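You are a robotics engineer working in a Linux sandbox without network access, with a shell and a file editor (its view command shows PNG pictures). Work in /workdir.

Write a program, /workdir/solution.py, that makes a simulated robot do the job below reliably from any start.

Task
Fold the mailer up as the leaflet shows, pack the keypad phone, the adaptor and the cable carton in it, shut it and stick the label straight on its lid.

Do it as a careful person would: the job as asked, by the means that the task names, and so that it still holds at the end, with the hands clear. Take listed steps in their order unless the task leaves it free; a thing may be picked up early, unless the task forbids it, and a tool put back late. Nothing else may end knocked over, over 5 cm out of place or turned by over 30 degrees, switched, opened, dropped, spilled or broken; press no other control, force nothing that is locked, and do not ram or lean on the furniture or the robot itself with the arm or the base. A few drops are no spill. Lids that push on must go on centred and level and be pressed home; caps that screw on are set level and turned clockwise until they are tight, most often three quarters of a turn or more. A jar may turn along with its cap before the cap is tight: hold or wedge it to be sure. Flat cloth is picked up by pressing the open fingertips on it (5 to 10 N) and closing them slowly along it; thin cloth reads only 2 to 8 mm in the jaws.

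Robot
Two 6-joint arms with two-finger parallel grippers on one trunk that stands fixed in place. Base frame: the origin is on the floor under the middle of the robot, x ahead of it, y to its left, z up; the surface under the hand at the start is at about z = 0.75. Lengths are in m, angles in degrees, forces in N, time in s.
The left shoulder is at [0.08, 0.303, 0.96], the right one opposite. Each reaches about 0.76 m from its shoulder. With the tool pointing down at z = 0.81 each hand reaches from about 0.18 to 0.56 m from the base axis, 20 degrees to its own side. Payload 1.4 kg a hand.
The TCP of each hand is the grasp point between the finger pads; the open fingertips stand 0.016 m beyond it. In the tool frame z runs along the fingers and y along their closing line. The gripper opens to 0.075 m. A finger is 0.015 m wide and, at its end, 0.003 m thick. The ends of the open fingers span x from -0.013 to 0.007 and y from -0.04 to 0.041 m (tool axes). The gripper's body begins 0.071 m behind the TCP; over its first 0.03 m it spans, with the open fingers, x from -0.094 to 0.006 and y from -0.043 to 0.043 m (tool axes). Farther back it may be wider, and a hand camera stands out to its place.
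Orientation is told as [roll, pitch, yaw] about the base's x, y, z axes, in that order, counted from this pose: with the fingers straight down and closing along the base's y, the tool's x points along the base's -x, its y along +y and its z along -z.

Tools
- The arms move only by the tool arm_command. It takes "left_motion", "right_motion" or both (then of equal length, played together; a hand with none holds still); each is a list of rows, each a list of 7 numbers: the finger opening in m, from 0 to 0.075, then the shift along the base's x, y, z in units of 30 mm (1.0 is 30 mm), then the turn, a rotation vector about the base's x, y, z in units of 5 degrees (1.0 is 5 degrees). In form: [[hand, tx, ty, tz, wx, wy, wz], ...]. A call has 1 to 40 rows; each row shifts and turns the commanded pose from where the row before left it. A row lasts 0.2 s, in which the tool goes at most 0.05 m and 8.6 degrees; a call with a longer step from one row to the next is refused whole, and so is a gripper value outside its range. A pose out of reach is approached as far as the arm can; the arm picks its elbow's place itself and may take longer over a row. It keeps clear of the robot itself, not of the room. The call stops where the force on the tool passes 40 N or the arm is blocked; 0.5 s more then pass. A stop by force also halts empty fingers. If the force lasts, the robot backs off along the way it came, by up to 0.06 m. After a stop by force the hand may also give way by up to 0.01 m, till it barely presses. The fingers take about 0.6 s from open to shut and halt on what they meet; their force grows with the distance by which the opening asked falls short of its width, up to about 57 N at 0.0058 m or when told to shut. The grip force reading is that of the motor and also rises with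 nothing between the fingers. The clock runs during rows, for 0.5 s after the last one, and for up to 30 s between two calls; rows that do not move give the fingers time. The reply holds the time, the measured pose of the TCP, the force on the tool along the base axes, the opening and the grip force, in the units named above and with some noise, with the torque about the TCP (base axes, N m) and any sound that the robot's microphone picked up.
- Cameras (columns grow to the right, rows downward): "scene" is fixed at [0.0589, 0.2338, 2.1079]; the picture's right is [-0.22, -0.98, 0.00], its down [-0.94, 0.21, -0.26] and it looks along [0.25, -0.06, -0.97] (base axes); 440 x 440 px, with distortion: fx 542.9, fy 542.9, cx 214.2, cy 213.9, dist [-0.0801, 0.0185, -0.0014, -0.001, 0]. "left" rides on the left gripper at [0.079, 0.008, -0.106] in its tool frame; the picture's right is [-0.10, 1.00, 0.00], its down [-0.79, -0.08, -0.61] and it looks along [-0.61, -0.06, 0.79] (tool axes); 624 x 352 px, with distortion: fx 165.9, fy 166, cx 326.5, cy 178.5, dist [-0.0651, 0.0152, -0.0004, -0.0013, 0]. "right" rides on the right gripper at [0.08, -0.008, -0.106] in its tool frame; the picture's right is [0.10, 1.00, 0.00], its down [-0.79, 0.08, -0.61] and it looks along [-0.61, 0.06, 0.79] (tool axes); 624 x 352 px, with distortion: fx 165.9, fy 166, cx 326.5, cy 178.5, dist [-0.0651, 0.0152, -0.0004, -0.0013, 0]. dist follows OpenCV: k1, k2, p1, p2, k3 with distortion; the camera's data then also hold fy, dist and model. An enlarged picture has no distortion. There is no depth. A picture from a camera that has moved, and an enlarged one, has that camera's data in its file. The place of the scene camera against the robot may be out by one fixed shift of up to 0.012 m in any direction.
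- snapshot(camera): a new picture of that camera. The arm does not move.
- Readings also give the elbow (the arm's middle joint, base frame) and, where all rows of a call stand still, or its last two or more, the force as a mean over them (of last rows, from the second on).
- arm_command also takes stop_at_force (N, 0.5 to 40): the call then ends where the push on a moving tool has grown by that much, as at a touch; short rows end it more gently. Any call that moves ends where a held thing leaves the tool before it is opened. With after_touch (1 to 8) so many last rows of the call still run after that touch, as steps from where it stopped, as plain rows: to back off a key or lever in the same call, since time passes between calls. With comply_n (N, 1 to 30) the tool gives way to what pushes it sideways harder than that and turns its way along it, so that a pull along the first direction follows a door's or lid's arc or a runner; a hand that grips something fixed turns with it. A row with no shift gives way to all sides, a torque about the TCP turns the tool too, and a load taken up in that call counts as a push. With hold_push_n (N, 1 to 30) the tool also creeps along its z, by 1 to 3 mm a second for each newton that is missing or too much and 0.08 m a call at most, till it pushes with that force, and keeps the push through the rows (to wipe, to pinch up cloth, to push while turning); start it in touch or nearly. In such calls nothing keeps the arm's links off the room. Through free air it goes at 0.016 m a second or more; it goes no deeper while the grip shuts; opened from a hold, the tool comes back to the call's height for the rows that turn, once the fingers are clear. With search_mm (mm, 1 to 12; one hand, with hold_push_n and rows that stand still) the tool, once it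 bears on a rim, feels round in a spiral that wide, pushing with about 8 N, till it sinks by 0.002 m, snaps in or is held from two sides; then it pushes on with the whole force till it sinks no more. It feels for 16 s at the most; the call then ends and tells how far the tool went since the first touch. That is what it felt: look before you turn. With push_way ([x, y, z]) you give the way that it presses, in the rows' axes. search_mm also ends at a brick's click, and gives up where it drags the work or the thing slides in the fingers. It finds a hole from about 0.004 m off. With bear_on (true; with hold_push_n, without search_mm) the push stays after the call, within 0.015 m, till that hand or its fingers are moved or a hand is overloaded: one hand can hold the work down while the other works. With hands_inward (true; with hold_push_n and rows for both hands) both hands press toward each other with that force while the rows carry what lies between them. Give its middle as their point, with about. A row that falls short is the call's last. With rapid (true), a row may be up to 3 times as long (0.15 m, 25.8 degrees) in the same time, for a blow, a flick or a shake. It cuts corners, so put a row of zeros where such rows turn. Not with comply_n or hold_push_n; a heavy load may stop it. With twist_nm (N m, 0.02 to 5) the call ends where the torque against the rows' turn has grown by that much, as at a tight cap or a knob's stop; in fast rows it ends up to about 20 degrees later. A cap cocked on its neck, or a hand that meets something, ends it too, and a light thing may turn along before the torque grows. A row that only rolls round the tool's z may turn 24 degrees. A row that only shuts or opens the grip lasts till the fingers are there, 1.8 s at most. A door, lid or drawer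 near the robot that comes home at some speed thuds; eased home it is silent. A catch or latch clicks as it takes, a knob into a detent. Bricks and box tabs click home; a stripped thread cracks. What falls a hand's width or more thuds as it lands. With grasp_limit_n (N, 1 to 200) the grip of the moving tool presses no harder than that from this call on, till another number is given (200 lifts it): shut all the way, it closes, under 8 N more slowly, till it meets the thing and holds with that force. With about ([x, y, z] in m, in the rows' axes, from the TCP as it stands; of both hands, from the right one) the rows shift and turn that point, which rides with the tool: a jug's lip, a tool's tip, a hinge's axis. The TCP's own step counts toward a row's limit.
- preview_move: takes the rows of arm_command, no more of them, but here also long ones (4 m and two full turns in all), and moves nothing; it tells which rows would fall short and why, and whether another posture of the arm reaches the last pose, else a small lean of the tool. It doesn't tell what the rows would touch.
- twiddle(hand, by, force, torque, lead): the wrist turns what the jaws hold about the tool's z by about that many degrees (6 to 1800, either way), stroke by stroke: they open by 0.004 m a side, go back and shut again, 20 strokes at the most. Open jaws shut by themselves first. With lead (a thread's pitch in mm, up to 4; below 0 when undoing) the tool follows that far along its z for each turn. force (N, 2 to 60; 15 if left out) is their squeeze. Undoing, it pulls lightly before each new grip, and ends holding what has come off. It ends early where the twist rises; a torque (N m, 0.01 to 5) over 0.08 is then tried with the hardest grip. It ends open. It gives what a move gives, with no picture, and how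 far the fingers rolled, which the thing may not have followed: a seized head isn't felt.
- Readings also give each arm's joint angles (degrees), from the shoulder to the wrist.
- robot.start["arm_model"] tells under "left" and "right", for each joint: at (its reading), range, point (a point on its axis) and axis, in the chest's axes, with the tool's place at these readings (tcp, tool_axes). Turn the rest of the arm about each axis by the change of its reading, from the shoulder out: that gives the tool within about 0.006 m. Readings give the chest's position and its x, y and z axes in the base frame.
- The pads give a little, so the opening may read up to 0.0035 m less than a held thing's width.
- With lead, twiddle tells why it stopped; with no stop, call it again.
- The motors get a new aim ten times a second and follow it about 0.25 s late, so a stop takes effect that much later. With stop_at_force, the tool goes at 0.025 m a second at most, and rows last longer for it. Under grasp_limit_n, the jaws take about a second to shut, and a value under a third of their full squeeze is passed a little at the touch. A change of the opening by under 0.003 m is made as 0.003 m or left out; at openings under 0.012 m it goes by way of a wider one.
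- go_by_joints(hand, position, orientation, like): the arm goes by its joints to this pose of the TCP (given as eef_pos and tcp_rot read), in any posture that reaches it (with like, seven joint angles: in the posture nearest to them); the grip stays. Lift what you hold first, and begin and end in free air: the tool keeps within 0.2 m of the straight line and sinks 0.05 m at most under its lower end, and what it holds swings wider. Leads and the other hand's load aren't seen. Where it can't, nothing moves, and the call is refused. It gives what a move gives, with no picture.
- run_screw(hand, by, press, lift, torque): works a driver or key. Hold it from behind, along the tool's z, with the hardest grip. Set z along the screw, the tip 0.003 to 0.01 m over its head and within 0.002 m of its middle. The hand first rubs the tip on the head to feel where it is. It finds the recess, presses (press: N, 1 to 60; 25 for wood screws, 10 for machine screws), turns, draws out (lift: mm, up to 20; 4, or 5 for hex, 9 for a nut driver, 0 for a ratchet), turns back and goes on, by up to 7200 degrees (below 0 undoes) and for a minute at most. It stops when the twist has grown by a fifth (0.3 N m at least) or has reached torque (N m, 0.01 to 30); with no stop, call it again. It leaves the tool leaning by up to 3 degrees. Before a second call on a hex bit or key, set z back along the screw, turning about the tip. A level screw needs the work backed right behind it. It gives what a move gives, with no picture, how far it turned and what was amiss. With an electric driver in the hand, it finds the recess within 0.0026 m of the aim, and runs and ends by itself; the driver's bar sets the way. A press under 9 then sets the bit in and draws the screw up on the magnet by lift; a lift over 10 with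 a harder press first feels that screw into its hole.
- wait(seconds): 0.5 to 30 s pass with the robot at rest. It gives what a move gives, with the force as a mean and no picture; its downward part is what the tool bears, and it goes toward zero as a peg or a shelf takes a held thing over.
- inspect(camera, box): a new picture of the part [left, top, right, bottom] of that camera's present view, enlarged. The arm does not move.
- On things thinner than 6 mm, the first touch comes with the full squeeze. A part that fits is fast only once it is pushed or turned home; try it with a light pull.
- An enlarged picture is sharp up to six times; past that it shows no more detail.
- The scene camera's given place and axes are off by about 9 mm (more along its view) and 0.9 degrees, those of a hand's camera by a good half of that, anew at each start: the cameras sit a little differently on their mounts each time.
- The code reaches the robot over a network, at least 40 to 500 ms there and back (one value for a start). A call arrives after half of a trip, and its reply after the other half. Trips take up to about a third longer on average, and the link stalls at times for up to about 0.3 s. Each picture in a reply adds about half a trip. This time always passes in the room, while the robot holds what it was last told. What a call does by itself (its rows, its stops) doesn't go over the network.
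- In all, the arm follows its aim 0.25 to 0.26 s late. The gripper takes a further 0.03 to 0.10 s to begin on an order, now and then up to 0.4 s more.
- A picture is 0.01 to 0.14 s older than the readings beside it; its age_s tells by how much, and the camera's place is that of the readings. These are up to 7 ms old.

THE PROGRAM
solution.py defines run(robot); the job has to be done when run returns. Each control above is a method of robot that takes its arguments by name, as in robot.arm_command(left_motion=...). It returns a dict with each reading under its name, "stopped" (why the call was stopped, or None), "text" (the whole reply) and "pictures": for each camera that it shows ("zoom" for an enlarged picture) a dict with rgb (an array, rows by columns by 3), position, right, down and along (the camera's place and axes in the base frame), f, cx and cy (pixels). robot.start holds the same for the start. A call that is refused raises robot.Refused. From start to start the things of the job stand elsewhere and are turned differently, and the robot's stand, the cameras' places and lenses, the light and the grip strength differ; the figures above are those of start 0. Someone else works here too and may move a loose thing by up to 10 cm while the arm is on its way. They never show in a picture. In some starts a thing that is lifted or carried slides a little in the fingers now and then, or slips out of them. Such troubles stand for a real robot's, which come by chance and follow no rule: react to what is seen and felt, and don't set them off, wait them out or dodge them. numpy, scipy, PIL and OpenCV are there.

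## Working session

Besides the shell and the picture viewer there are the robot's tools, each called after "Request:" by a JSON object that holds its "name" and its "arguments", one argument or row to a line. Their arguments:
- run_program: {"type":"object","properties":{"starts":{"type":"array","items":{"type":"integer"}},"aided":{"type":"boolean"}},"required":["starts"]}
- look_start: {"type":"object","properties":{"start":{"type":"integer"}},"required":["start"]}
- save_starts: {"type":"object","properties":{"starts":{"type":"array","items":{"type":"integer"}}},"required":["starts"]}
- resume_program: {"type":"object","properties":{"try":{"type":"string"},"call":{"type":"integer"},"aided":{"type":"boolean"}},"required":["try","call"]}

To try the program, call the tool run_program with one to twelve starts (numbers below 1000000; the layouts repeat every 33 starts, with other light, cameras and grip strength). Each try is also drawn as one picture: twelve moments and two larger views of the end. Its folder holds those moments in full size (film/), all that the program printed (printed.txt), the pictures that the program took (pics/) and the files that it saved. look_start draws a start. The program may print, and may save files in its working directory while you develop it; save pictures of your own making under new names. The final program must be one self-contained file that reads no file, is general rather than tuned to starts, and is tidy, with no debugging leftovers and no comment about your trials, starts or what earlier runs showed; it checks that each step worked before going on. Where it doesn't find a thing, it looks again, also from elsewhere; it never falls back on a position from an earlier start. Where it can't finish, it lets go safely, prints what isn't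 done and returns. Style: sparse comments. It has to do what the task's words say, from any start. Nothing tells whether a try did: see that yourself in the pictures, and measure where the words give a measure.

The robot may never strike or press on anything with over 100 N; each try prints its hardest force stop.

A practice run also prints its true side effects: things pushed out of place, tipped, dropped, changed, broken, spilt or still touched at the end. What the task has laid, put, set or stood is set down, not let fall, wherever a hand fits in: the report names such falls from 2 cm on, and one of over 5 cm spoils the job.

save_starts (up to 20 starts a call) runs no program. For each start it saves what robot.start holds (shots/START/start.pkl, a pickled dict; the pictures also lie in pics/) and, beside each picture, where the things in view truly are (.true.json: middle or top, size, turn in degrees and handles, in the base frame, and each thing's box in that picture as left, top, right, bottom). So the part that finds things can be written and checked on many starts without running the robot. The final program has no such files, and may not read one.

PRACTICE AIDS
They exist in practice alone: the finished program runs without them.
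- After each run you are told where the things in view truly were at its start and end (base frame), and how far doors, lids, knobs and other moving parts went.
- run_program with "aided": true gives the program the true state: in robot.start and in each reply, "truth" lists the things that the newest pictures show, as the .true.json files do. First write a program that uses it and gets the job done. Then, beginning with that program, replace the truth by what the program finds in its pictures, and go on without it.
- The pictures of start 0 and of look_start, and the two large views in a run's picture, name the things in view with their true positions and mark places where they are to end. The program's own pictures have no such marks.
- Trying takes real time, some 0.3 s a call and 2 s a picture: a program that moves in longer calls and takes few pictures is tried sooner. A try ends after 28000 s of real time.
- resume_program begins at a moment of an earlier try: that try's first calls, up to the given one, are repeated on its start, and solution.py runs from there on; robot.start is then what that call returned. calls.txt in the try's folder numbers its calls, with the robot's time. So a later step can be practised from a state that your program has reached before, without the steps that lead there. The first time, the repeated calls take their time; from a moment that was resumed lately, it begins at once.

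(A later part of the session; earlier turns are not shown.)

```bash
cd /workdir && cat src/g_pack.py; sed -n '94,130p;215,262p' runs/095_start4/log.txt | cut -c1-170
```

```text
SHOULDER = vec(0.06, 0.3)
# where each thing goes in the tray: u, v, the height of what it lies on, and the heading of the hand
BERTHS = {"keypad phone": (0.006, 0, 0.003, -90), "adaptor": (0.005, -0.031, 0.02, 0), "cable carton": (0.005, 0.031, 0.02, 0)}


def turned(frame, turn, along=0.0):
    return Frame(*frame.out((along, 0, 0))[:2], frame.yaw + turn)


def bearing(frame):
    return np.degrees(np.arctan2(*(frame.o[:2] - SHOULDER)[::-1]))


def halfway(a, b):
    """The frame between two others, with the left wrist turned the way that it can go."""
    return Frame(*(a.o + b.o)[:2] / 2, np.mean([bearing(f) + wrap(f.yaw - bearing(f)) for f in (a, b)]))


class Packer(Shutter):
    def others(self, thing):
        return [other for other in self.things if other is not thing]

    def locate(self, thing):
        """Looks for the thing where it was, then over the whole bench, then by its size alone."""
        regions = [(thing.frame.o, 0.16)] if thing.frame else []
        regions += [(vec(0.48, 0.28, BENCH), 0.3), (vec(0.48, -0.1, BENCH), 0.35)]
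        for colour, hands in ((thing.colour, ()), ("cold", ("left",))):
            for view, centre, radius in self.views(regions, hands):
                score, frame = thing.search(view, centre, radius, colour, self.others(thing))
                if score > thing.least:
                    thing.frame = frame
                    return
        raise Trouble(f"the {thing.name} is not to be seen")

    def astride(self, frame, tilt, w, z=0.0):
        return frame.pose((0, 0, z + 0.005), ry(-tilt), w)

    def gap(self, pose, q, cloud):
        """How near the left arm, and these points that ride on its hand, come to the mailer and the room."""
        P = cloud @ pose.R.T + pose.p
        return min(self.room.clearance(P), self.mailer.distance(P), self.mailer.distance(self.arm["left"].links(q)) - 0.038)

    def room_for(self, pose, thing):
        """How near the arm comes to anything but this thing."""
        arm, cloud = self.arm["left"], hand_cloud(pose.w)
        gaps = [self.gap(pose, arm.inverse(pose, arm.q)[0], cloud)]
        for other in self.others(thing):
            u0, u1, v0, v1 = other.box()
            u, v, z = other.frame.into(cloud @ pose.R.T + pose.p).T
            gaps.append(np.max([u0 - u, u - u1, v0 - v, v - v1, z - other.height], 0).min())
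        return min(gaps)

    def travel(self, *turns, cloud=hand_cloud(OPEN)):
        """Takes the left hand to the last of these poses, turning through the others, round the open lid."""
        arm, goal = self.arm["left"], turns[-1]
        turns, best = (arm.aim, *turns), (np.inf, None)
        height = max(arm.aim.p[2], goal.p[2]) - BENCH
        near, far = self.frame.out([(-0.02, 0.26, height), (0.12, 0.33, height)])
        for detour, timing in itertools.product(((), (near,), (far,), (near, far), (far, near)), (1, 0.5, 2)):
            corners = np.array([arm.aim.p, *detour, goal.p])
            run = np.r_[0, np.linalg.norm(np.diff(corners, axis=0), axis=1).cumsum()]
            way, q, cost = [], arm.q, 3 * run[-1]
            for s in np.arange(1, 13) / 12:
                k, part = divmod(0.9999 * s ** timing * (len(turns) - 1), 1)
                p = [np.interp(s * run[-1], run, axis) for axis in corners.T] + 0.015 * sin(180 * s) * UP
                way.append(Pose(p, turns[int(k)].towards(turns[int(k) + 1], part).R, goal.w))
                q, miss = arm.inverse(way[-1], q)
                cost += (max(0.025 - self.gap(way[-1], q, cloud), 0) / 0.01) ** 2 + (miss / 0.01) ** 2
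                if cost > best[0]:
                    break
            else:
                best = cost, way
        for _ in range(2):
            if self.rig.move(0.04, 7.5, left=best[1]):
                return True
            best = None, goal
        return False

    def withdraw(self):
        self.rig.move(0.03, options={"grasp_limit_n": 200}, left=self.arm["left"].aim.shifted(0.03 * UP))
        self.travel(parked("left"))

    def grasp_cost(self, thing, frame, tilt):
        """How awkward it is to take or set down the thing with the hand heading along this frame."""
        pose = self.astride(frame, tilt, min(OPEN, thing.width + 0.024))
        high = pose.shifted(0.075 * UP)
        if not self.arm["left"].reaches(high, pose.shifted(0.004 * pose.R[:, 2])):
            return np.inf
        gap = min(self.room_for(pose, thing), self.room_for(high, thing))
        return (max(0.012 - gap, 0) / 0.005) ** 2 + ((tilt - 32) / 14) ** 2 if gap > 0.002 else np.inf

    def grasps(self, thing, frame, tilts=(-10, 0, 10, 20, 27, 33, 39, 44)):
        found = [(self.grasp_cost(thing, turned(frame, turn), tilt), turn, tilt) for turn in (0, 180) for tilt in tilts]
        return sorted(g for g in found if g[0] < np.inf)

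    def packing_grasps(self, thing, frame):
        return self.grasps(thing, frame, (5, 15, 27, 33, 39, 44) if BERTHS[thing.name][3] else (27, 33, 39, 44))

    def packing_cost(self, thing, frame):
        """How awkward it will be to pack the thing from there, with the lid up and the things before it gone."""
        present = self.mailer, self.things
        if not self.mailer.folds["back"]:
            self.mailer = Mailer(Frame(*self.plan["pack"] + (0.008, 0.012, 0)), {"back": 89, "front": 89} | rolled("left") | rolled("right"))
        self.things = self.things[self.things.index(thing):]
        grasps = self.packing_grasps(thing, frame)
        self.mailer, self.things = present
        return grasps[0][0] if grasps else np.inf

    def approach(self, thing, turn, tilt):
        frame, w = turned(thing.frame, turn), min(OPEN, thing.width + 0.024)
        first = halfway(Frame(*PARK["left"][:2], 30), frame)
        return [self.astride(first, tilt, w, 0.13)] + [self.astride(frame, tilt, w, z) for z in (0.1, 0.065, 0.03, 0)]

    def feasible(self, thing, grasps):
        return [g for g in grasps[:6] if self.rig.previews("left", self.approach(thing, *g[1:]))]

    def holds(self, thing):
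        return 0.014 < self.arm["left"].reading.w < thing.width + 0.008

    def pick(self, thing, turn, tilt):
        """Takes the thing, unless the hand's camera shows that it is not where it was."""
        move = self.rig.move
        *swing, high, low, down = self.approach(thing, turn, tilt)
        self.travel(*swing)
        move(0.02, left=high)
        if thing.doubts < 2 and not thing.in_place(self.eyes.look("left")):
            thing.doubts += 1
            return False
        thing.doubts = 0
        self.rig.follow("left", [low], 0.015, 1)
        arrived = move(0.01, left=down)
        self.rig.relax("left")
        if arrived and self.arm["left"].lag[2] > -0.009:
            move(1, rest=5, options={"grasp_limit_n": 24}, left=down.opened(0))
            if self.holds(thing):
                move(0.02, left=high.opened(0))
            if self.holds(thing):
                return True
        move(0.01, rest=2, left=self.arm["left"].aim.opened(down.w).shifted(0.002 * UP))
        move(0.015, left=high)
        return False

    def bring(self, thing, taken, tilt, frame, goal):
        """Carries the thing from the frame in which it was taken to a pose that heads along this other one."""
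        down = self.astride(taken, tilt, 0)
        load = (thing.frame.out(corners_of(*thing.box())) - down.p) @ down.R
        cloud = np.r_[hand_cloud(thing.width), np.linspace(load, np.roll(load, 1, 0), 6).reshape(-1, 3)]
        return self.travel(self.astride(halfway(taken, frame), tilt, 0), goal, cloud=cloud) and self.holds(thing)

    def set_down(self, thing, low, rise):
        """Lowers the thing to this pose and lets go; says whether it was in hand till then."""
        move = self.rig.move
        self.rig.follow("left", [low.shifted(0.8 * rise)], 0.015, 1)
        move(0.012, left=low.shifted(-0.003 * UP))
        self.rig.relax("left")
        held, free = self.holds(thing), low.opened(max(self.arm["left"].reading.w, thing.width) + 0.009)
        move(1, rest=2, left=free.shifted(-0.001 * UP))
        move(0.015, left=free.shifted(rise))
        return held

    def shift(self, thing, needed):
        """Moves the thing to a free place from which it can be packed; says whether it is there now."""
        grasps, plans = self.feasible(thing, self.grasps(thing, thing.frame)), []
        if not grasps:
            self.draw(thing)
            return False
        for cost, place in self.room.spots(thing, needed, self.others(thing)):
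            if plans and cost > min(plans)[0]:
                break
            cost += self.packing_cost(thing, place) / 2
            if cost < np.inf:
                plans += [(cost + (c + self.grasp_cost(thing, place, tilt)) / 3, turn, tilt, *place.place) for c, turn, tilt in grasps[:3]]
                plans = [p for p in plans if p[0] < np.inf]
        if not plans:
            raise Trouble(f"there is no free place for the {thing.name}")
        _, turn, tilt, *place = min(plans)
        place, rise = Frame(*place), 0.06 * UP
        low = self.astride(place, tilt, 0)
        done = (self.pick(thing, turn, tilt) and self.bring(thing, turned(thing.frame, turn), tilt, place, low.shifted(rise))
                and self.set_down(thing, low, rise))
        if done:
            thing.frame = turned(place, turn)
        self.withdraw()
        return done

    def arrange(self, way, in_way=()):
        """Clears the bench for this way of the blank, and brings each thing to where it can be packed from."""
        needed = self.room.needed(self.plan, way)
        for thing in sorted(self.things, key=lambda thing: thing not in in_way):
            for attempt in range(8):
                self.locate(thing)
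                hinders = thing in in_way or self.room.gap(needed, thing.frame.place[None], [thing.box()]) < 0.004
                if not hinders and (attempt > 3 or self.packing_cost(thing, thing.frame) < np.inf):
                    break
                try:
                    if self.shift(thing, needed):
                        break
                except Trouble:
                    if hinders:
                        raise
                    break
            else:
                raise Trouble(f"the {thing.name} could not be moved aside")

    def draw(self, thing):
        """Slides the thing under a fingertip to where it can be taken."""
        start, near = thing.frame, np.minimum(self.room.low, self.room.around(*self.others(thing)))
        near = np.minimum(near, self.room.distances(self.room.top.painted(*self.mailer.polygons().values())))
        shifts = np.moveaxis(np.mgrid[-0.24:0.07:0.03, -0.15:0.25:0.03], 0, 2).reshape(-1, 2)
        lengths = np.linalg.norm(shifts, axis=1)
        cost = 10 * lengths + sum(self.room.crowding(near, start.place + s * np.c_[shifts, 0 * lengths], [thing.box()], 0.012)
                                  for s in np.linspace(0.15, 1, 6))
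        for k in cost.argsort()[:(cost < 25).sum()]:
            ends = [Frame(*(start.o[:2] + s * shifts[k]), start.yaw) for s in (1, 0.88)]
            if lengths[k] < 0.02 or not all(self.grasps(thing, end, (20, 33, 42)) for end in ends):
                continue
            for pitch, yaw in ((30, 0), (42, 0), (15, 0), (0, 0), (42, 90), (52, 90), (60, 90), (0, 90), (-15, 90), (-15, 0), (-28, 90)):
                first = start.pose((0, 0, thing.height + 0.002), rz(bearing(start) - start.yaw) @ lean("left", pitch, 0, yaw), 0)
                last, pull = first.shifted(ends[0].o - start.o), 2.5 * unit(ends[0].o - start.o)
                way = [first.shifted(0.1 * UP - 0.06 * first.R[:, 2]), first.shifted(0.05 * UP), first.shifted(0.01 * first.R[:, 2]), last]
                if (self.arm["left"].reaches(*way[1:]) and min(self.room_for(first.towards(last, s), thing) for s in (0, 0.3, 0.6, 1)) > 0.004
                        and self.rig.previews("left", way)):
                    self.travel(way[0])
                    self.rig.follow("left", [way[1], first.shifted(0.012 * UP)], 0.02, 1)
                    self.rig.move(0.01, left=[first, first.pushing(-4 * UP), first.pushing(pull - 4 * UP), last.pushing(pull - 4 * UP), last.pushing(-3 * UP)])
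                    self.let_go("left", 0.06 * UP)
                    self.withdraw()
                    thing.frame = ends[0]
                    return
        raise Trouble(f"the {thing.name} is out of reach")

    def in_tray(self, thing):
        return (abs(self.frame.into(thing.frame.o)[:2]) < (0.05, 0.085)).all()

    def berth(self, thing, turn, tilt):
        """The frame of the thing's place in the tray, and the poses beside the tray, over that place and down in it."""
        u, v, z, heading = BERTHS[thing.name]
        frame = turned(Frame(*self.frame.out((u, v, 0))[:2], self.frame.yaw + heading), 0, -cos(turn) * thing.pins / 2)
        low = self.frame.swung(self.astride(frame, tilt, 0, z), (u - 0.025, 0, z), ry(-9 if heading else min(0, tilt - 33)))
        return frame, *(low.shifted(self.frame.R @ (-0.014, aside, 0.088 - z)) for aside in (0.22 - v, 0)), low

    def lay_in(self, thing, turn, tilt):
        frame, beside, _, _ = self.berth(thing, turn, tilt)
        if not self.bring(thing, turned(thing.frame, turn), tilt, frame, beside):
            return False
        self.track()
        _, beside, over, low = self.berth(thing, turn, tilt)
        done = self.rig.move(0.03, left=[beside, over]) and self.holds(thing) and self.set_down(thing, low, over.p - low.p)
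        self.rig.move(0.03, left=beside.opened(self.arm["left"].aim.w))
        return done

    def pack(self, thing):
        for _ in range(7):
            self.find()
            self.locate(thing)
            if self.in_tray(thing):
                break
            grasps = self.feasible(thing, self.packing_grasps(thing, thing.frame))
            if not grasps:
                self.shift(thing, self.room.needed({"pack": self.frame.place}, []))
                continue
            done = self.pick(thing, *grasps[0][1:]) and self.lay_in(thing, *grasps[0][1:])
            self.withdraw()
            if done:
                break
        else:
            raise Trouble(f"the {thing.name} could not be packed")
        self.things.remove(thing)
82 #### m[-2 3 1] -1 
== ckpt make_room call 82
   .find_blank (0.409 -0.106 107) [-2  3  1] -1 t0
84 drag+9 L[245 -40 83] F[2 2 0] w0 R[-2 59 84] F[-1 3 0] w0 m[-2 3 1] -1 
85 drag+10 L[250 -34 -2] F[0 0 6] w0 R[-2 62 3] F[-1 0 7] w0 m[-2 3 1] -1 
86 drag+18 L[278 -61 -2] F[-1 3 4] w0 R[43 70 4] F[-2 -1 5] w0 m[23 4 1] -6 
87 drag+18 L[263 -145 -4] F[1 5 4] w0 R[99 67 5] F[-1 0 3] w0 m[51 5 1] -20 
88 drag+18 L[241 -179 -8] F[4 6 3] w0 R[157 58 6] F[-3 2 6] w0 m[92 3 1] -29 
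89 drag+23 L[237 -187 -8] F[4 7 1] w0 R[158 58 6] F[-2 0 5] w0 m[92 4 1] -29 
90 drag+23 L[214 -217 -4] F[1 2 0] w0 R[158 58 6] F[-3 0 6] w0 m[92 4 1] -29 
91 drag+27 L[214 -216 16] F[-3 -4 -2] w0 R[156 57 19] F[0 -1 -2] w0 m[92 4 2] -29 
92 drag+28 L[214 -215 103] F[3 4 -1] w0 R[156 56 105] F[-1 1 -2] w0 m[92 4 2] -29 
   ~park l[2 1 1] r[0 0 2]
   .find_blank (0.379 -0.016 79) [-3  1  2] -1 t0
95 drag+9 L[179 108 83] F[0 2 1] w0 R[-2 -130 87] F[-3 4 0] w0 m[-3 1 2] -1 
96 drag+10 L[180 115 0] F[-1 0 5] w0 R[-1 -129 3] F[-3 2 7] w0 m[-3 1 1] -1 
97 drag+18 L[220 34 -1] F[-1 2 2] w0 R[-59 -81 3] F[4 -6 6] w0 m[-3 28 1] -24 
98 drag+16 L[220 33 -2] F[-1 3 5] w0 m[-3 28 1] -25 
99 drag+18 L[211 -11 -2] F[0 3 2] w0 R[-87 -12 3] F[4 -5 5] w0 m[1 63 1] -44 
100 drag+23 L[210 -12 -2] F[0 2 2] w0 R[-88 -10 3] F[3 -4 5] w0 m[2 64 1] -44 
101 drag+23 L[211 -13 -2] F[0 -2 0] w0 R[-89 -9 3] F[3 -3 4] w0 m[2 65 1] -44 
102 drag+27 L[211 -13 15] F[0 2 -1] w0 R[-89 -9 20] F[0 0 0] w0 m[2 65 2] -44 
103 drag+28 L[210 -12 100] F[0 -2 -2] w0 R[-89 -11 106] F[0 1 -1] w0 m[2 65 2] -44 
   ~park l[2 2 0] r[ 1 -1  1]
   .find_blank (0.317 -0.001 35) [-2  0  2] -0 t0
106 drag+9 L[180 111 84] F[-2 1 0] w0 R[-86 -118 85] F[-2 0 -1] w0 m[-2 0 2] -0 
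107 drag+10 L[175 116 -3] F[0 0 4] w0 R[-88 -116 3] F[0 -1 8] w0 m[-2 0 2] -0 
108 drag+18 L[226 92 -3] F[-2 1 2] w0 R[-72 -94 4] F[-3 -2 5] w0 m[22 7 2] -6 
109 drag+16 L[226 92 -3] F[-3 2 5] w0 m[23 7 2] -6 
110 drag+18 L[263 55 -4] F[-5 4 4] w0 R[-47 -94 4] F[-2 0 1] w0 m[49 -2 2] -13 
111 drag+23 L[263 55 -4] F[-1 2 4] w0 R[-47 -94 4] F[1 -1 2] w0 m[49 -2 1] -14 
112 drag+23 L[261 54 -4] F[-2 2 4] w0 R[-47 -93 4] F[2 -1 0] w0 m[49 -2 2] -14 
113 drag+27 L[259 54 12] F[-1 1 -1] w0 R[-46 -94 21] F[-1 0 -1] w0 m[49 -2 2] -14 
114 drag+28 L[259 53 99] F[1 0 -2] w0 R[-47 -94 107] F[-1 0 -2] w0 m[49 -2 2] -14 
   ~park l[0 3 1] r[0 0 1]
   .find_blank (0.358 0.028 22) [-1 -2  2] -1 t0
   .search keypad phone plain 0.87 (0.274 0.302 46) [ 5 -4  8] -2 t0
185 follow+5 L[25 284 34] F[-1 0 1] w71 m[-1 -2 2] -1 
186 follow+5 L[26 285 34] F[0 1 0] w71 m[-1 -2 2] -1 
  [187] >> left hand out of reach, approached as far as the arm can: row 3 (row 3: the arm would meet the robot's body; short by 0.009 m and 0.0 degrees)
187 pick+11 L[25 285 13] F[0 1 1] w71 m[-1 -2 2] -1 
188 pick+19 L[26 284 17] F[0 0 -2] w71 m[-1 -2 2] -1 
189 pick+20 L[26 284 71] F[0 0 -2] w71 m[-1 -2 2] -1 
   .pick False keypad phone (0, 20) w71
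190 withdraw+1 L[27 283 101] F[1 0 -2] w71 m[-1 -2 2] -1 
191 travel+21 L[78 528 214] F[-3 -2 -1] w75 m[-1 -2 2] -1 
   .travel True
   .search keypad phone plain 0.87 (0.274 0.302 46) [ 5 -4  8] -2 t0
   .previews True
   .previews True
   .previews True
   .previews True
197 travel+21 L[26 281 104] F[-1 0 2] w71 m[-1 -2 2] -1 
   .travel True
198 pick+5 L[25 282 69] F[1 0 2] w71 m[-1 -2 2] -1 
   .in_place True
200 follow+5 L[25 283 34] F[0 0 1] w71 m[-1 -2 2] -1 
201 follow+5 L[26 286 34] F[0 1 -1] w71 m[-1 -2 2] -1 
  [202] >> left hand out of reach, approached as far as the arm can: row 3 (row 3: the arm would meet the robot's body; short by 0.008 m and 0.0 degrees)
202 pick+11 L[26 286 13] F[0 -1 1] w71 m[-1 -2 2] -1 
203 pick+19 L[26 283 18] F[0 -1 0] w71 m[-1 -2 2] -1 
204 pick+20 L[26 282 71] F[0 1 -2] w71 m[-1 -2 2] -1 
   .pick False keypad phone (0, 20) w71
205 withdraw+1 L[26 283 101] F[0 0 -2] w71 m[-1 -2 2] -1 
206 travel+21 L[79 528 213] F[-3 -1 -2] w75 m[-1 -2 2] -1 
   .travel True
   .search keypad phone plain 0.87 (0.274 0.302 46) [ 5 -4  8] -2 t0
   .previews True
   .previews True
   .previews True
   .previews True
212 travel+21 L[26 281 105] F[0 -1 1] w71 m[-1 -2 2] -1 
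   .travel True
213 pick+5 L[25 283 69] F[-1 0 1] w71 m[-1 -2 2] -1 
   .in_place True
215 follow+5 L[24 283 34] F[0 0 1] w71 m[-1 -2 2] -1 
216 follow+5 L[26 286 34] F[0 1 0] w71 m[-1 -2 2] -1 
217 pick+11 L[27 285 4] F[0 0 2] w71 m[-1 -2 2] -1 
  [218] >> left hand out of reach, approached as far as the arm can: row 1 (row 1: the arm would meet the robot's body; short by 0.004 m and 1.0 degrees)
218 pick+14 L[25 287 2] F[0 -1 1] w47 m[-1 -2 2] -1 
219 pick+16 L[26 283 70] F[-1 -1 -1] w29 m[-1 -2 2] -1 
   .pick True keypad phone (0, 20) w29
220 travel+21 L[255 140 65] F[-5 1 0] w0 m[-1 -2 2] -1 
   .travel True
221 withdraw+1 L[253 142 89] F[-1 1 -3] w0 m[-1 -2 2] -1 
```

```bash
cd /workdir && f(){ sed -E 's/ (lbe|lfe|liw|low|lwt|rbe|rfe|riw|row|rwt|bw|fw)=-?[0-9]+//g' | cut -c1-150; }; grep -B9 -A9 "pick False" runs/095_start122/log.txt | f; echo; grep -B9 -A7 "pick False" runs/095_start124/log.txt | f; echo; grep -B9 -A7 "pick False" runs/095_start126/log.txt | f; echo; grep -B6 -A12 "\[567\] STOP" runs/095_start115/log.txt | f; cat src/h_label.py
```

```text
   .in_place True
460 follow+5 L[-43 284 30] F[1 0 1] w66 m[10 1 1] 0
461 follow+5 L[-35 284 37] F[1 0 -1] w66 m[10 1 1] 0
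462 follow+5 L[-36 284 34] F[-2 1 0] w66 m[10 1 1] 0
  [463] STOP stopped in row 3 (left hand): the force on the tool passed its limit at 40 N (the readings are from after the stop); the commanded pose i
464 recover+7 R[-211 -540 213] F[0 0 -1] w75 m[10 1 1] 0
464 pick+11 L[-37 282 4] F[0 0 1] w66 m[10 1 1] 0
465 pick+19 L[-36 282 7] F[0 -1 -1] w66 m[10 1 1] 0
466 pick+20 L[-34 283 71] F[0 0 -1] w66 m[10 1 1] 0
   .pick False cable carton (0, 33) w66
467 withdraw+1 L[-34 283 102] F[-1 0 -2] w66 m[10 1 1] 0
468 travel+21 L[-107 486 212] F[0 -1 -1] w75 m[10 1 1] 0
   .travel True
   .measure 0.28 (0.395 0.081 7) err [10  1  1] 0 t0 {'back': 89.0, 'lid': -2.0} [89.1, -1.4, 89.0]
   track [395.  81.] 6.9 {} True
469 seen m[10 1 1] 0
   .search cable carton green 0.94 (0.325 0.358 14) [9 1 9] 1 t0
   .previews True
   .previews True

402 follow+5 L[-66 206 33] F[0 1 1] w62 m[-1 4 1] 0
403 follow+5 L[-65 209 33] F[1 0 0] w62 m[-1 4 1] 0
404 follow+5 L[-63 207 38] F[0 0 -1] w62 m[-1 4 1] 0
405 follow+5 L[-64 208 33] F[-1 1 1] w62 m[-1 4 1] 0
  [406] STOP stopped in row 3 (left hand): the force on the tool passed its limit at 40 N (the readings are from after the stop); the commanded pose i
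407 recover+7 R[-203 -523 213] F[-1 0 -2] w75 m[-1 4 1] 0
407 pick+11 L[-64 208 5] F[0 1 0] w62 m[-1 4 1] 0
408 pick+19 L[-62 207 8] F[0 1 -1] w62 m[-1 4 1] 0
409 pick+20 L[-62 207 72] F[0 0 -1] w62 m[-1 4 1] 0
   .pick False adaptor (180, 33) w62
410 withdraw+1 L[-62 207 102] F[-1 0 -1] w62 m[-1 4 1] 0
411 travel+21 L[-118 507 212] F[-2 -1 0] w75 m[-1 4 1] 0 
   .travel True
   .measure 0.27 (0.398 0.060 5) err [-1  4  1] 1 t0 {'back': 89.0, 'lid': -2.0} [89.1, -1.4, 89.0]
   track [398.  60.] 5.2 {} True
412 seen m[-1 4 1] 1 
   .search adaptor white 0.94 (0.313 0.260 220) [12 -4 11] 0 t0

   .previews True
   .previews True
   .previews True
   .previews True
   .previews True
29 travel+21 L[161 228 102] F[-2 1 1] w66 m[-1 -2 1] 0 
   .travel True
30 pick+5 L[162 228 67] F[0 -1 1] w66 m[-1 -2 1] 0 
   .in_place False
   .pick False cable carton (0, 33) w66
32 withdraw+1 L[165 226 96] F[1 1 -1] w66 m[-1 -2 1] 0 
33 travel+21 L[31 625 209] F[-1 0 0] w75 m[-1 -2 1] 0 
   .travel True
   .search cable carton green 0.92 (0.545 0.162 10) [-2  1  9] -2 t0
   .previews True
   .previews True
   .previews True

561 dab+3 L[17 13 76] F[1 -2 -2] w0 m[5 3 1] 1 llwg=90 l=92 tf=88
562 dab+3 L[2 13 72] F[0 1 -3] w0 m[5 3 1] 1 llwg=90 l=92 tf=88
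563 dab+3 L[-10 15 74] F[1 0 -2] w0 m[5 3 1] 1 llwg=90 l=92 tf=88
564 dab+3 L[-24 14 75] F[0 0 -2] w0 m[5 3 1] 1 llwg=90 l=92 tf=88
565 dab+3 L[-24 -3 76] F[1 -1 -1] w0 m[4 3 1] 1 llwg=90 l=92 rlwg=93 tf=88
566 dab+3 L[-11 -2 76] F[-1 -1 -2] w0 m[4 3 1] 1 llwg=90 l=92 rlwg=93 tf=88
  [567] STOP stopped in row 4 (left hand): the force on the tool passed its limit at 40 N (the readings are from after the stop); the commanded pose i
568 recover+7 R[-208 -537 216] F[-2 1 -1] w75 m[4 3 1] 1 llwg=90 l=91 rlwg=93 tf=88
568 dab+3 L[3 -7 68] F[-1 1 0] w0 m[4 3 1] 1 llwg=90 l=91 rlwg=93 tf=88
569 dab+3 L[12 0 68] F[-1 -1 -2] w0 m[4 3 1] 1 llwg=90 l=91 rlwg=93 tf=88
570 dab+3 L[26 -8 74] F[1 -1 0] w0 m[4 3 1] 1 llwg=90 l=92 rlwg=93 tf=88
571 dab+3 L[27 -19 70] F[0 0 -2] w0 m[5 4 1] 1 l=92 rlwg=93 tf=88
572 dab+3 L[13 -22 68] F[-1 1 -1] w0 m[5 4 1] 1 l=92 rlwg=93 tf=88
573 dab+3 L[-1 -21 70] F[-2 2 -2] w0 m[5 4 1] 1 l=92 rlwg=93 tf=88
574 dab+3 L[-9 -23 70] F[1 0 -1] w0 m[5 4 1] 1 l=92 rlwg=93 tf=88
575 dab+3 L[-25 -22 74] F[-1 0 -1] w0 m[5 4 1] 1 l=92 rlwg=93 tf=88
576 dab+3 L[-26 -37 71] F[0 0 -2] w0 m[5 4 1] 1 l=92 rlwg=93 tf=88
577 dab+3 L[-14 -44 70] F[-1 0 -2] w0 m[5 4 1] 1 l=92 rlwg=93 tf=88
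578 dab+3 L[1 -40 72] F[1 0 -2] w0 m[5 4 1] 1 l=92 rlwg=93 tf=88


LID = 0.0665


class Labeller(Packer):
    def on_label(self, frame, z, w=0.0, back=0.0, left=0.0, tip=0.0, pitch=58):
        """The right fingers on the near right corner of a label that lies at this height."""
        p = (0.014 - LABEL[0] / 2 - back, 0.007 - LABEL[1] / 2 + left, z)
        return frame.pose(p, rx(-tip) @ lean("right", pitch, 38, -90), w)

    def find_label(self):
        for view, centre, radius in self.views([(vec(0.5, -0.27, BENCH), 0.28), (vec(0.5, 0, BENCH), 0.5)], ("right",)):
            score, rough = search_label(view, centre, radius)
            label, _, share = fit_label(view, rough, FEEDER_HEIGHT, vec(0.01, 0.01, 1e-4, 1e-4, 1e-4, 0.1), (8, 4, 3))
            if score > 0.75 and share > 0.5:
                self.label = label
                return
        raise Trouble("the label is not to be seen")

    def pinch_label(self):
        """Takes the label by its corner, where it stands out from the feeder; gives the height at which it did."""
        move, follow, label = self.rig.move, self.rig.follow, self.label
        move(0.04, 7.5, right=self.on_label(label, FEEDER_HEIGHT + 0.07, 0.03, 0.05, -0.01))
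        move(0.02, right=self.on_label(label, FEEDER_HEIGHT + 0.045, 0.03, 0.035, -0.01))
        label, z, share = fit_label(self.eyes.look("right", (236, 60, 436, 220)), label, FEEDER_HEIGHT,
                                    vec(0.015, 0.015, 0.015, 0.03, 0.03, 0.08), (40, 24, 12, 6, 3))
        if share < 0.7:
            return None
        self.label = label
        follow("right", [self.on_label(label, z + 0.008, 0.03, 0.03, -0.01)], 0.02, 0)
        follow("right", [self.on_label(label, z + 0.002, 0.028)], 0.01, 1)
        move(0.005, rest=3, right=self.on_label(label, z + 0.002))
        self.rig.relax("right")
        return z

    def peel_label(self, z):
        way = ((0.01, 0, 0, 0), (0.022, -0.003, 0.003, 5), (0.036, -0.006, 0.008, 10), (0.05, -0.008, 0.014, 14),
               (0.065, -0.01, 0.02, 14), (0.08, -0.01, 0.026, 10), (0.1, 0, 0.03, 0))
        for up, back, left, tip in way:
            moved = self.rig.move(0.008, right=self.on_label(self.label, z + up, 0, back, left, tip))
            if not moved or np.linalg.norm(self.arm["right"].lag) > 0.025:
                return False
        return True

    def take_label(self):
        for _ in range(5):
            self.find_label()
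            z = self.pinch_label()
            if z is not None and self.peel_label(z):
                return
            here = self.arm["right"].actual
            self.rig.move(0.01, rest=1, right=[here.opened(self.arm["right"].aim.w), here.opened(0.03)])
            self.let_go("right", self.label.R @ (-0.06, -0.02, 0.02))
            self.park("right")
        raise Trouble("the label could not be taken off the feeder")

    def see_label(self, near):
        """The label's frame on the lid, if it is seen there."""
        view = self.eyes.overview(near.o + LID * UP, 0.14)
        frame, _, share = fit_label(view, near, LID, vec(0.015, 0.015, 1e-4, 1e-4, 1e-4, 0.15), (24, 14, 8, 4, 3))
        top = Map(view, frame.o, 0.06, 0.002, LID)
        return frame if share > 0.4 and top.mean(top.plain - top.dark, frame, oblong(*LABEL)) > 0.4 else None

    def lay_label(self, goal):
        """Lays the label on the lid and puts it straight; gives the frames in which it is held and seen."""
        move, held = self.rig.move, turned(goal, -2, -0.007)
        move(0.03, right=[self.on_label(held, 0.16), self.on_label(held, LID + 0.052, 0, -0.008, 0, -8)])
        way = ((0.04, -0.01, -8), (0.03, -0.009, -7), (0.02, -0.005, -4), (0.01, -0.0015, 0))
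        move(0.006, right=[self.on_label(held, LID + z, 0, back, 0, tip) for z, back, tip in way])
        for attempt in range(4):
            self.rig.follow("right", [self.on_label(held, LID + 0.004)], 0.006, 0)
            seen = self.see_label(goal)
            if seen is None or seen.near(goal, 0.004, 1.2) or attempt == 3:
                return held, seen
            lifted = self.on_label(held, LID + 0.011)
            held = Frame(*goal.out(seen.into(held.o))[:2], held.yaw + goal.yaw - seen.yaw)
            move(0.006, 3, right=[lifted, self.on_label(held, LID + 0.011)])

    def on_patch(self, place, u, v, over=0.0, force=0.0):
        """The left fingertip on the label."""
        return place.pose((u, v, LID + over), lean("left", 8, 22, 90), 0, (0.006, 0, TIP), -force * UP)

    def dab(self, place, spots):
        for u, v in spots:
            above, on = self.on_patch(place, u, v, 0.009), self.on_patch(place, u, v, force=5)
            self.rig.move(0.02, left=[above, self.on_patch(place, u, v, 0.001), on.eased(0.5), on, on, above])
            self.arm["left"].lean_in(1.5, (1, 1, 0))

    def press_label(self, held, place):
        """Tacks the label down with the left hand, takes the right one away, and presses all of it on."""
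        move = self.rig.move
        move(0.04, 7.5, left=self.on_patch(place, 0.013, 0.036, 0.08))
        self.rig.follow("left", [self.on_patch(place, 0.013, 0.036, 0.008)], 0.02, 0)
        self.dab(place, [(0.013, 0.036), (0, 0.018), (0.013, 0)])
        for _ in range(3):
            if move(0.004, left=[self.on_patch(place, 0, 0, 0.007), self.on_patch(place, 0, 0, force=8)]):
                break
        move(0.006, rest=1, right=self.on_label(held, LID + 0.014, 0.016, -0.006))
        move(0.006, right=[self.on_label(held, LID + 0.014, 0.016, back, left) for back, left in ((0.004, -0.006), (0.012, -0.014), (0.025, -0.03))])
        move(0.03, right=self.on_label(held, LID + 0.06, 0.016, 0.04, -0.06))
        self.park("right")
        move(0.01, left=self.on_patch(place, 0, 0, 0.007))
        self.dab(place, [(0.0128 * u * (-1) ** v, 0.018 * v) for v in range(2, -3, -1) for u in range(-2, 3)])
        self.let_go("left")
        self.park("left")
```

```bash
cd /workdir && wc -l src/*.py && cat src/g_pack.py
```

```text
   386 src/a_core.py
   337 src/b_see.py
   125 src/c_eyes.py
   146 src/c_map.py
   199 src/c_room.py
   174 src/d_job.py
   360 src/e_fold.py
    86 src/f_shut.py
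   270 src/g_pack.py
   106 src/h_label.py
   236 src/z_run.py
  2425 total


SHOULDER = vec(0.06, 0.3)
# where each thing goes in the tray: u, v, the height of what it lies on, and the heading of the hand
BERTHS = {"keypad phone": (0.006, 0, 0.003, -90), "adaptor": (0.005, -0.031, 0.02, 0), "cable carton": (0.005, 0.031, 0.02, 0)}


def turned(frame, turn, along=0.0):
    return Frame(*frame.out((along, 0, 0))[:2], frame.yaw + turn)


def bearing(frame):
    return np.degrees(np.arctan2(*(frame.o[:2] - SHOULDER)[::-1]))


def halfway(a, b):
    """The frame between two others, with the left wrist turned the way that it can go."""
    return Frame(*(a.o + b.o)[:2] / 2, np.mean([bearing(f) + wrap(f.yaw - bearing(f)) for f in (a, b)]))


class Packer(Shutter):
    def others(self, thing):
        return [other for other in self.things if other is not thing]

    def locate(self, thing):
        """Looks for the thing where it was, then over the whole bench, then by its size alone."""
        regions = [(thing.frame.o, 0.16)] if thing.frame else []
        regions += [(vec(0.48, 0.28, BENCH), 0.3), (vec(0.48, -0.1, BENCH), 0.35)]
        for colour, hands in ((thing.colour, ()), ("cold", ("left",))):
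            for view, centre, radius in self.views(regions, hands):
                score, frame = thing.search(view, centre, radius, colour, self.others(thing))
                if score > thing.least:
                    thing.frame = frame
                    return
        raise Trouble(f"the {thing.name} is not to be seen")

    def astride(self, frame, tilt, w, z=0.0):
        return frame.pose((0, 0, z + 0.005), ry(-tilt), w)

    def gap(self, pose, q, cloud):
        """How near the left arm, and these points that ride on its hand, come to the mailer and the room."""
        P = cloud @ pose.R.T + pose.p
        return min(self.room.clearance(P), self.mailer.distance(P), self.mailer.distance(self.arm["left"].links(q)) - 0.038)

    def room_for(self, pose, thing):
        """How near the arm comes to anything but this thing."""
        arm, cloud = self.arm["left"], hand_cloud(pose.w)
        gaps = [self.gap(pose, arm.inverse(pose, arm.q)[0], cloud)]
        for other in self.others(thing):
            u0, u1, v0, v1 = other.box()
            u, v, z = other.frame.into(cloud @ pose.R.T + pose.p).T
            gaps.append(np.max([u0 - u, u - u1, v0 - v, v - v1, z - other.height], 0).min())
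        return min(gaps)

    def travel(self, *turns, cloud=hand_cloud(OPEN)):
        """Takes the left hand to the last of these poses, turning through the others, round the open lid."""
        arm, goal = self.arm["left"], turns[-1]
        turns, best = (arm.aim, *turns), (np.inf, None)
        height = max(arm.aim.p[2], goal.p[2]) - BENCH
        near, far = self.frame.out([(-0.02, 0.26, height), (0.12, 0.33, height)])
        for detour, timing in itertools.product(((), (near,), (far,), (near, far), (far, near)), (1, 0.5, 2)):
            corners = np.array([arm.aim.p, *detour, goal.p])
            run = np.r_[0, np.linalg.norm(np.diff(corners, axis=0), axis=1).cumsum()]
            way, q, cost = [], arm.q, 3 * run[-1]
            for s in np.arange(1, 13) / 12:
                k, part = divmod(0.9999 * s ** timing * (len(turns) - 1), 1)
                p = [np.interp(s * run[-1], run, axis) for axis in corners.T] + 0.015 * sin(180 * s) * UP
                way.append(Pose(p, turns[int(k)].towards(turns[int(k) + 1], part).R, goal.w))
                q, miss = arm.inverse(way[-1], q)
                cost += (max(0.025 - self.gap(way[-1], q, cloud), 0) / 0.01) ** 2 + (miss / 0.01) ** 2
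                if cost > best[0]:
                    break
            else:
                best = cost, way
        for _ in range(2):
            if self.rig.move(0.04, 7.5, left=best[1]):
                return True
            best = None, goal
        return False

    def withdraw(self):
        self.rig.move(0.03, options={"grasp_limit_n": 200}, left=self.arm["left"].aim.shifted(0.03 * UP))
        self.travel(parked("left"))

    def grasp_cost(self, thing, frame, tilt):
        """How awkward it is to take or set down the thing with the hand heading along this frame."""
        pose = self.astride(frame, tilt, min(OPEN, thing.width + 0.024))
        high = pose.shifted(0.075 * UP)
        if not self.arm["left"].reaches(high, pose.shifted(0.004 * pose.R[:, 2])):
            return np.inf
        gap = min(self.room_for(pose, thing), self.room_for(high, thing))
        return (max(0.012 - gap, 0) / 0.005) ** 2 + ((tilt - 32) / 14) ** 2 if gap > 0.002 else np.inf

    def grasps(self, thing, frame, tilts=(-10, 0, 10, 20, 27, 33, 39, 44)):
        found = [(self.grasp_cost(thing, turned(frame, turn), tilt), turn, tilt) for turn in (0, 180) for tilt in tilts]
        return sorted(g for g in found if g[0] < np.inf)

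    def packing_grasps(self, thing, frame):
        return self.grasps(thing, frame, (5, 15, 27, 33, 39, 44) if BERTHS[thing.name][3] else (27, 33, 39, 44))

    def packing_cost(self, thing, frame):
        """How awkward it will be to pack the thing from there, with the lid up and the things before it gone."""
        present = self.mailer, self.things
        if not self.mailer.folds["back"]:
            self.mailer = Mailer(Frame(*self.plan["pack"] + (0.008, 0.012, 0)), {"back": 89, "front": 89} | rolled("left") | rolled("right"))
        self.things = self.things[self.things.index(thing):]
        grasps = self.packing_grasps(thing, frame)
        self.mailer, self.things = present
        return grasps[0][0] if grasps else np.inf

    def approach(self, thing, turn, tilt):
        frame, w = turned(thing.frame, turn), min(OPEN, thing.width + 0.024)
        first = halfway(Frame(*PARK["left"][:2], 30), frame)
        return [self.astride(first, tilt, w, 0.13)] + [self.astride(frame, tilt, w, z) for z in (0.1, 0.065, 0.03, 0)]

    def feasible(self, thing, grasps):
        return [g for g in grasps[:6] if self.rig.previews("left", self.approach(thing, *g[1:]))]

    def holds(self, thing):
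        return 0.014 < self.arm["left"].reading.w < thing.width + 0.008

    def pick(self, thing, turn, tilt):
        """Takes the thing, unless the hand's camera shows that it is not where it was."""
        move = self.rig.move
        *swing, high, low, down = self.approach(thing, turn, tilt)
        self.travel(*swing)
        move(0.02, left=high)
        if thing.doubts < 2 and not thing.in_place(self.eyes.look("left")):
            thing.doubts += 1
            return False
        thing.doubts = 0
        self.rig.follow("left", [low], 0.015, 1)
        arrived = move(0.01, left=down)
        self.rig.relax("left")
        if arrived and self.arm["left"].lag[2] > -0.009:
            move(1, rest=5, options={"grasp_limit_n": 24}, left=down.opened(0))
            if self.holds(thing):
                move(0.02, left=high.opened(0))
            if self.holds(thing):
                return True
        move(0.01, rest=2, left=self.arm["left"].aim.opened(down.w).shifted(0.002 * UP))
        move(0.015, left=high)
        return False

    def bring(self, thing, taken, tilt, frame, goal):
        """Carries the thing from the frame in which it was taken to a pose that heads along this other one."""
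        down = self.astride(taken, tilt, 0)
        load = (thing.frame.out(corners_of(*thing.box())) - down.p) @ down.R
        cloud = np.r_[hand_cloud(thing.width), np.linspace(load, np.roll(load, 1, 0), 6).reshape(-1, 3)]
        return self.travel(self.astride(halfway(taken, frame), tilt, 0), goal, cloud=cloud) and self.holds(thing)

    def set_down(self, thing, low, rise):
        """Lowers the thing to this pose and lets go; says whether it was in hand till then."""
        move = self.rig.move
        self.rig.follow("left", [low.shifted(0.8 * rise)], 0.015, 1)
        move(0.012, left=low.shifted(-0.003 * UP))
        self.rig.relax("left")
        held, free = self.holds(thing), low.opened(max(self.arm["left"].reading.w, thing.width) + 0.009)
        move(1, rest=2, left=free.shifted(-0.001 * UP))
        move(0.015, left=free.shifted(rise))
        return held

    def shift(self, thing, needed):
        """Moves the thing to a free place from which it can be packed; says whether it is there now."""
        grasps, plans = self.feasible(thing, self.grasps(thing, thing.frame)), []
        if not grasps:
            self.draw(thing)
            return False
        for cost, place in self.room.spots(thing, needed, self.others(thing)):
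            if plans and cost > min(plans)[0]:
                break
            cost += self.packing_cost(thing, place) / 2
            if cost < np.inf:
                plans += [(cost + (c + self.grasp_cost(thing, place, tilt)) / 3, turn, tilt, *place.place) for c, turn, tilt in grasps[:3]]
                plans = [p for p in plans if p[0] < np.inf]
        if not plans:
            raise Trouble(f"there is no free place for the {thing.name}")
        _, turn, tilt, *place = min(plans)
        place, rise = Frame(*place), 0.06 * UP
        low = self.astride(place, tilt, 0)
        done = (self.pick(thing, turn, tilt) and self.bring(thing, turned(thing.frame, turn), tilt, place, low.shifted(rise))
                and self.set_down(thing, low, rise))
        if done:
            thing.frame = turned(place, turn)
        self.withdraw()
        return done

    def arrange(self, way, in_way=()):
        """Clears the bench for this way of the blank, and brings each thing to where it can be packed from."""
        needed = self.room.needed(self.plan, way)
        for thing in sorted(self.things, key=lambda thing: thing not in in_way):
            for attempt in range(8):
                self.locate(thing)
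                hinders = thing in in_way or self.room.gap(needed, thing.frame.place[None], [thing.box()]) < 0.004
                if not hinders and (attempt > 3 or self.packing_cost(thing, thing.frame) < np.inf):
                    break
                try:
                    if self.shift(thing, needed):
                        break
                except Trouble:
                    if hinders:
                        raise
                    break
            else:
                raise Trouble(f"the {thing.name} could not be moved aside")

    def draw(self, thing):
        """Slides the thing under a fingertip to where it can be taken."""
        start, near = thing.frame, np.minimum(self.room.low, self.room.around(*self.others(thing)))
        near = np.minimum(near, self.room.distances(self.room.top.painted(*self.mailer.polygons().values())))
        shifts = np.moveaxis(np.mgrid[-0.24:0.07:0.03, -0.15:0.25:0.03], 0, 2).reshape(-1, 2)
        lengths = np.linalg.norm(shifts, axis=1)
        cost = 10 * lengths + sum(self.room.crowding(near, start.place + s * np.c_[shifts, 0 * lengths], [thing.box()], 0.012)
                                  for s in np.linspace(0.15, 1, 6))
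        for k in cost.argsort()[:(cost < 25).sum()]:
            ends = [Frame(*(start.o[:2] + s * shifts[k]), start.yaw) for s in (1, 0.88)]
            if lengths[k] < 0.02 or not all(self.grasps(thing, end, (20, 33, 42)) for end in ends):
                continue
            for pitch, yaw in ((30, 0), (42, 0), (15, 0), (0, 0), (42, 90), (52, 90), (60, 90), (0, 90), (-15, 90), (-15, 0), (-28, 90)):
                first = start.pose((0, 0, thing.height + 0.002), rz(bearing(start) - start.yaw) @ lean("left", pitch, 0, yaw), 0)
                last, pull = first.shifted(ends[0].o - start.o), 2.5 * unit(ends[0].o - start.o)
                way = [first.shifted(0.1 * UP - 0.06 * first.R[:, 2]), first.shifted(0.05 * UP), first.shifted(0.01 * first.R[:, 2]), last]
                if (self.arm["left"].reaches(*way[1:]) and min(self.room_for(first.towards(last, s), thing) for s in (0, 0.3, 0.6, 1)) > 0.004
                        and self.rig.previews("left", way)):
                    self.travel(way[0])
                    self.rig.follow("left", [way[1], first.shifted(0.012 * UP)], 0.02, 1)
                    self.rig.move(0.01, left=[first, first.pushing(-4 * UP), first.pushing(pull - 4 * UP), last.pushing(pull - 4 * UP), last.pushing(-3 * UP)])
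                    self.let_go("left", 0.06 * UP)
                    self.withdraw()
                    thing.frame = ends[0]
                    return
        raise Trouble(f"the {thing.name} is out of reach")

    def in_tray(self, thing):
        return (abs(self.frame.into(thing.frame.o)[:2]) < (0.05, 0.085)).all()

    def berth(self, thing, turn, tilt):
        """The frame of the thing's place in the tray, and the poses beside the tray, over that place and down in it."""
        u, v, z, heading = BERTHS[thing.name]
        frame = turned(Frame(*self.frame.out((u, v, 0))[:2], self.frame.yaw + heading), 0, -cos(turn) * thing.pins / 2)
        low = self.frame.swung(self.astride(frame, tilt, 0, z), (u - 0.025, 0, z), ry(-9 if heading else min(0, tilt - 33)))
        return frame, *(low.shifted(self.frame.R @ (-0.014, aside, 0.088 - z)) for aside in (0.22 - v, 0)), low

    def lay_in(self, thing, turn, tilt):
        frame, beside, _, _ = self.berth(thing, turn, tilt)
        if not self.bring(thing, turned(thing.frame, turn), tilt, frame, beside):
            return False
        self.track()
        _, beside, over, low = self.berth(thing, turn, tilt)
        done = self.rig.move(0.03, left=[beside, over]) and self.holds(thing) and self.set_down(thing, low, over.p - low.p)
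        self.rig.move(0.03, left=beside.opened(self.arm["left"].aim.w))
        return done

    def pack(self, thing):
        for _ in range(7):
            self.find()
            self.locate(thing)
            if self.in_tray(thing):
                break
            grasps = self.feasible(thing, self.packing_grasps(thing, thing.frame))
            if not grasps:
                self.shift(thing, self.room.needed({"pack": self.frame.place}, []))
                continue
            done = self.pick(thing, *grasps[0][1:]) and self.lay_in(thing, *grasps[0][1:])
            self.withdraw()
            if done:
                break
        else:
            raise Trouble(f"the {thing.name} could not be packed")
        self.things.remove(thing)
```

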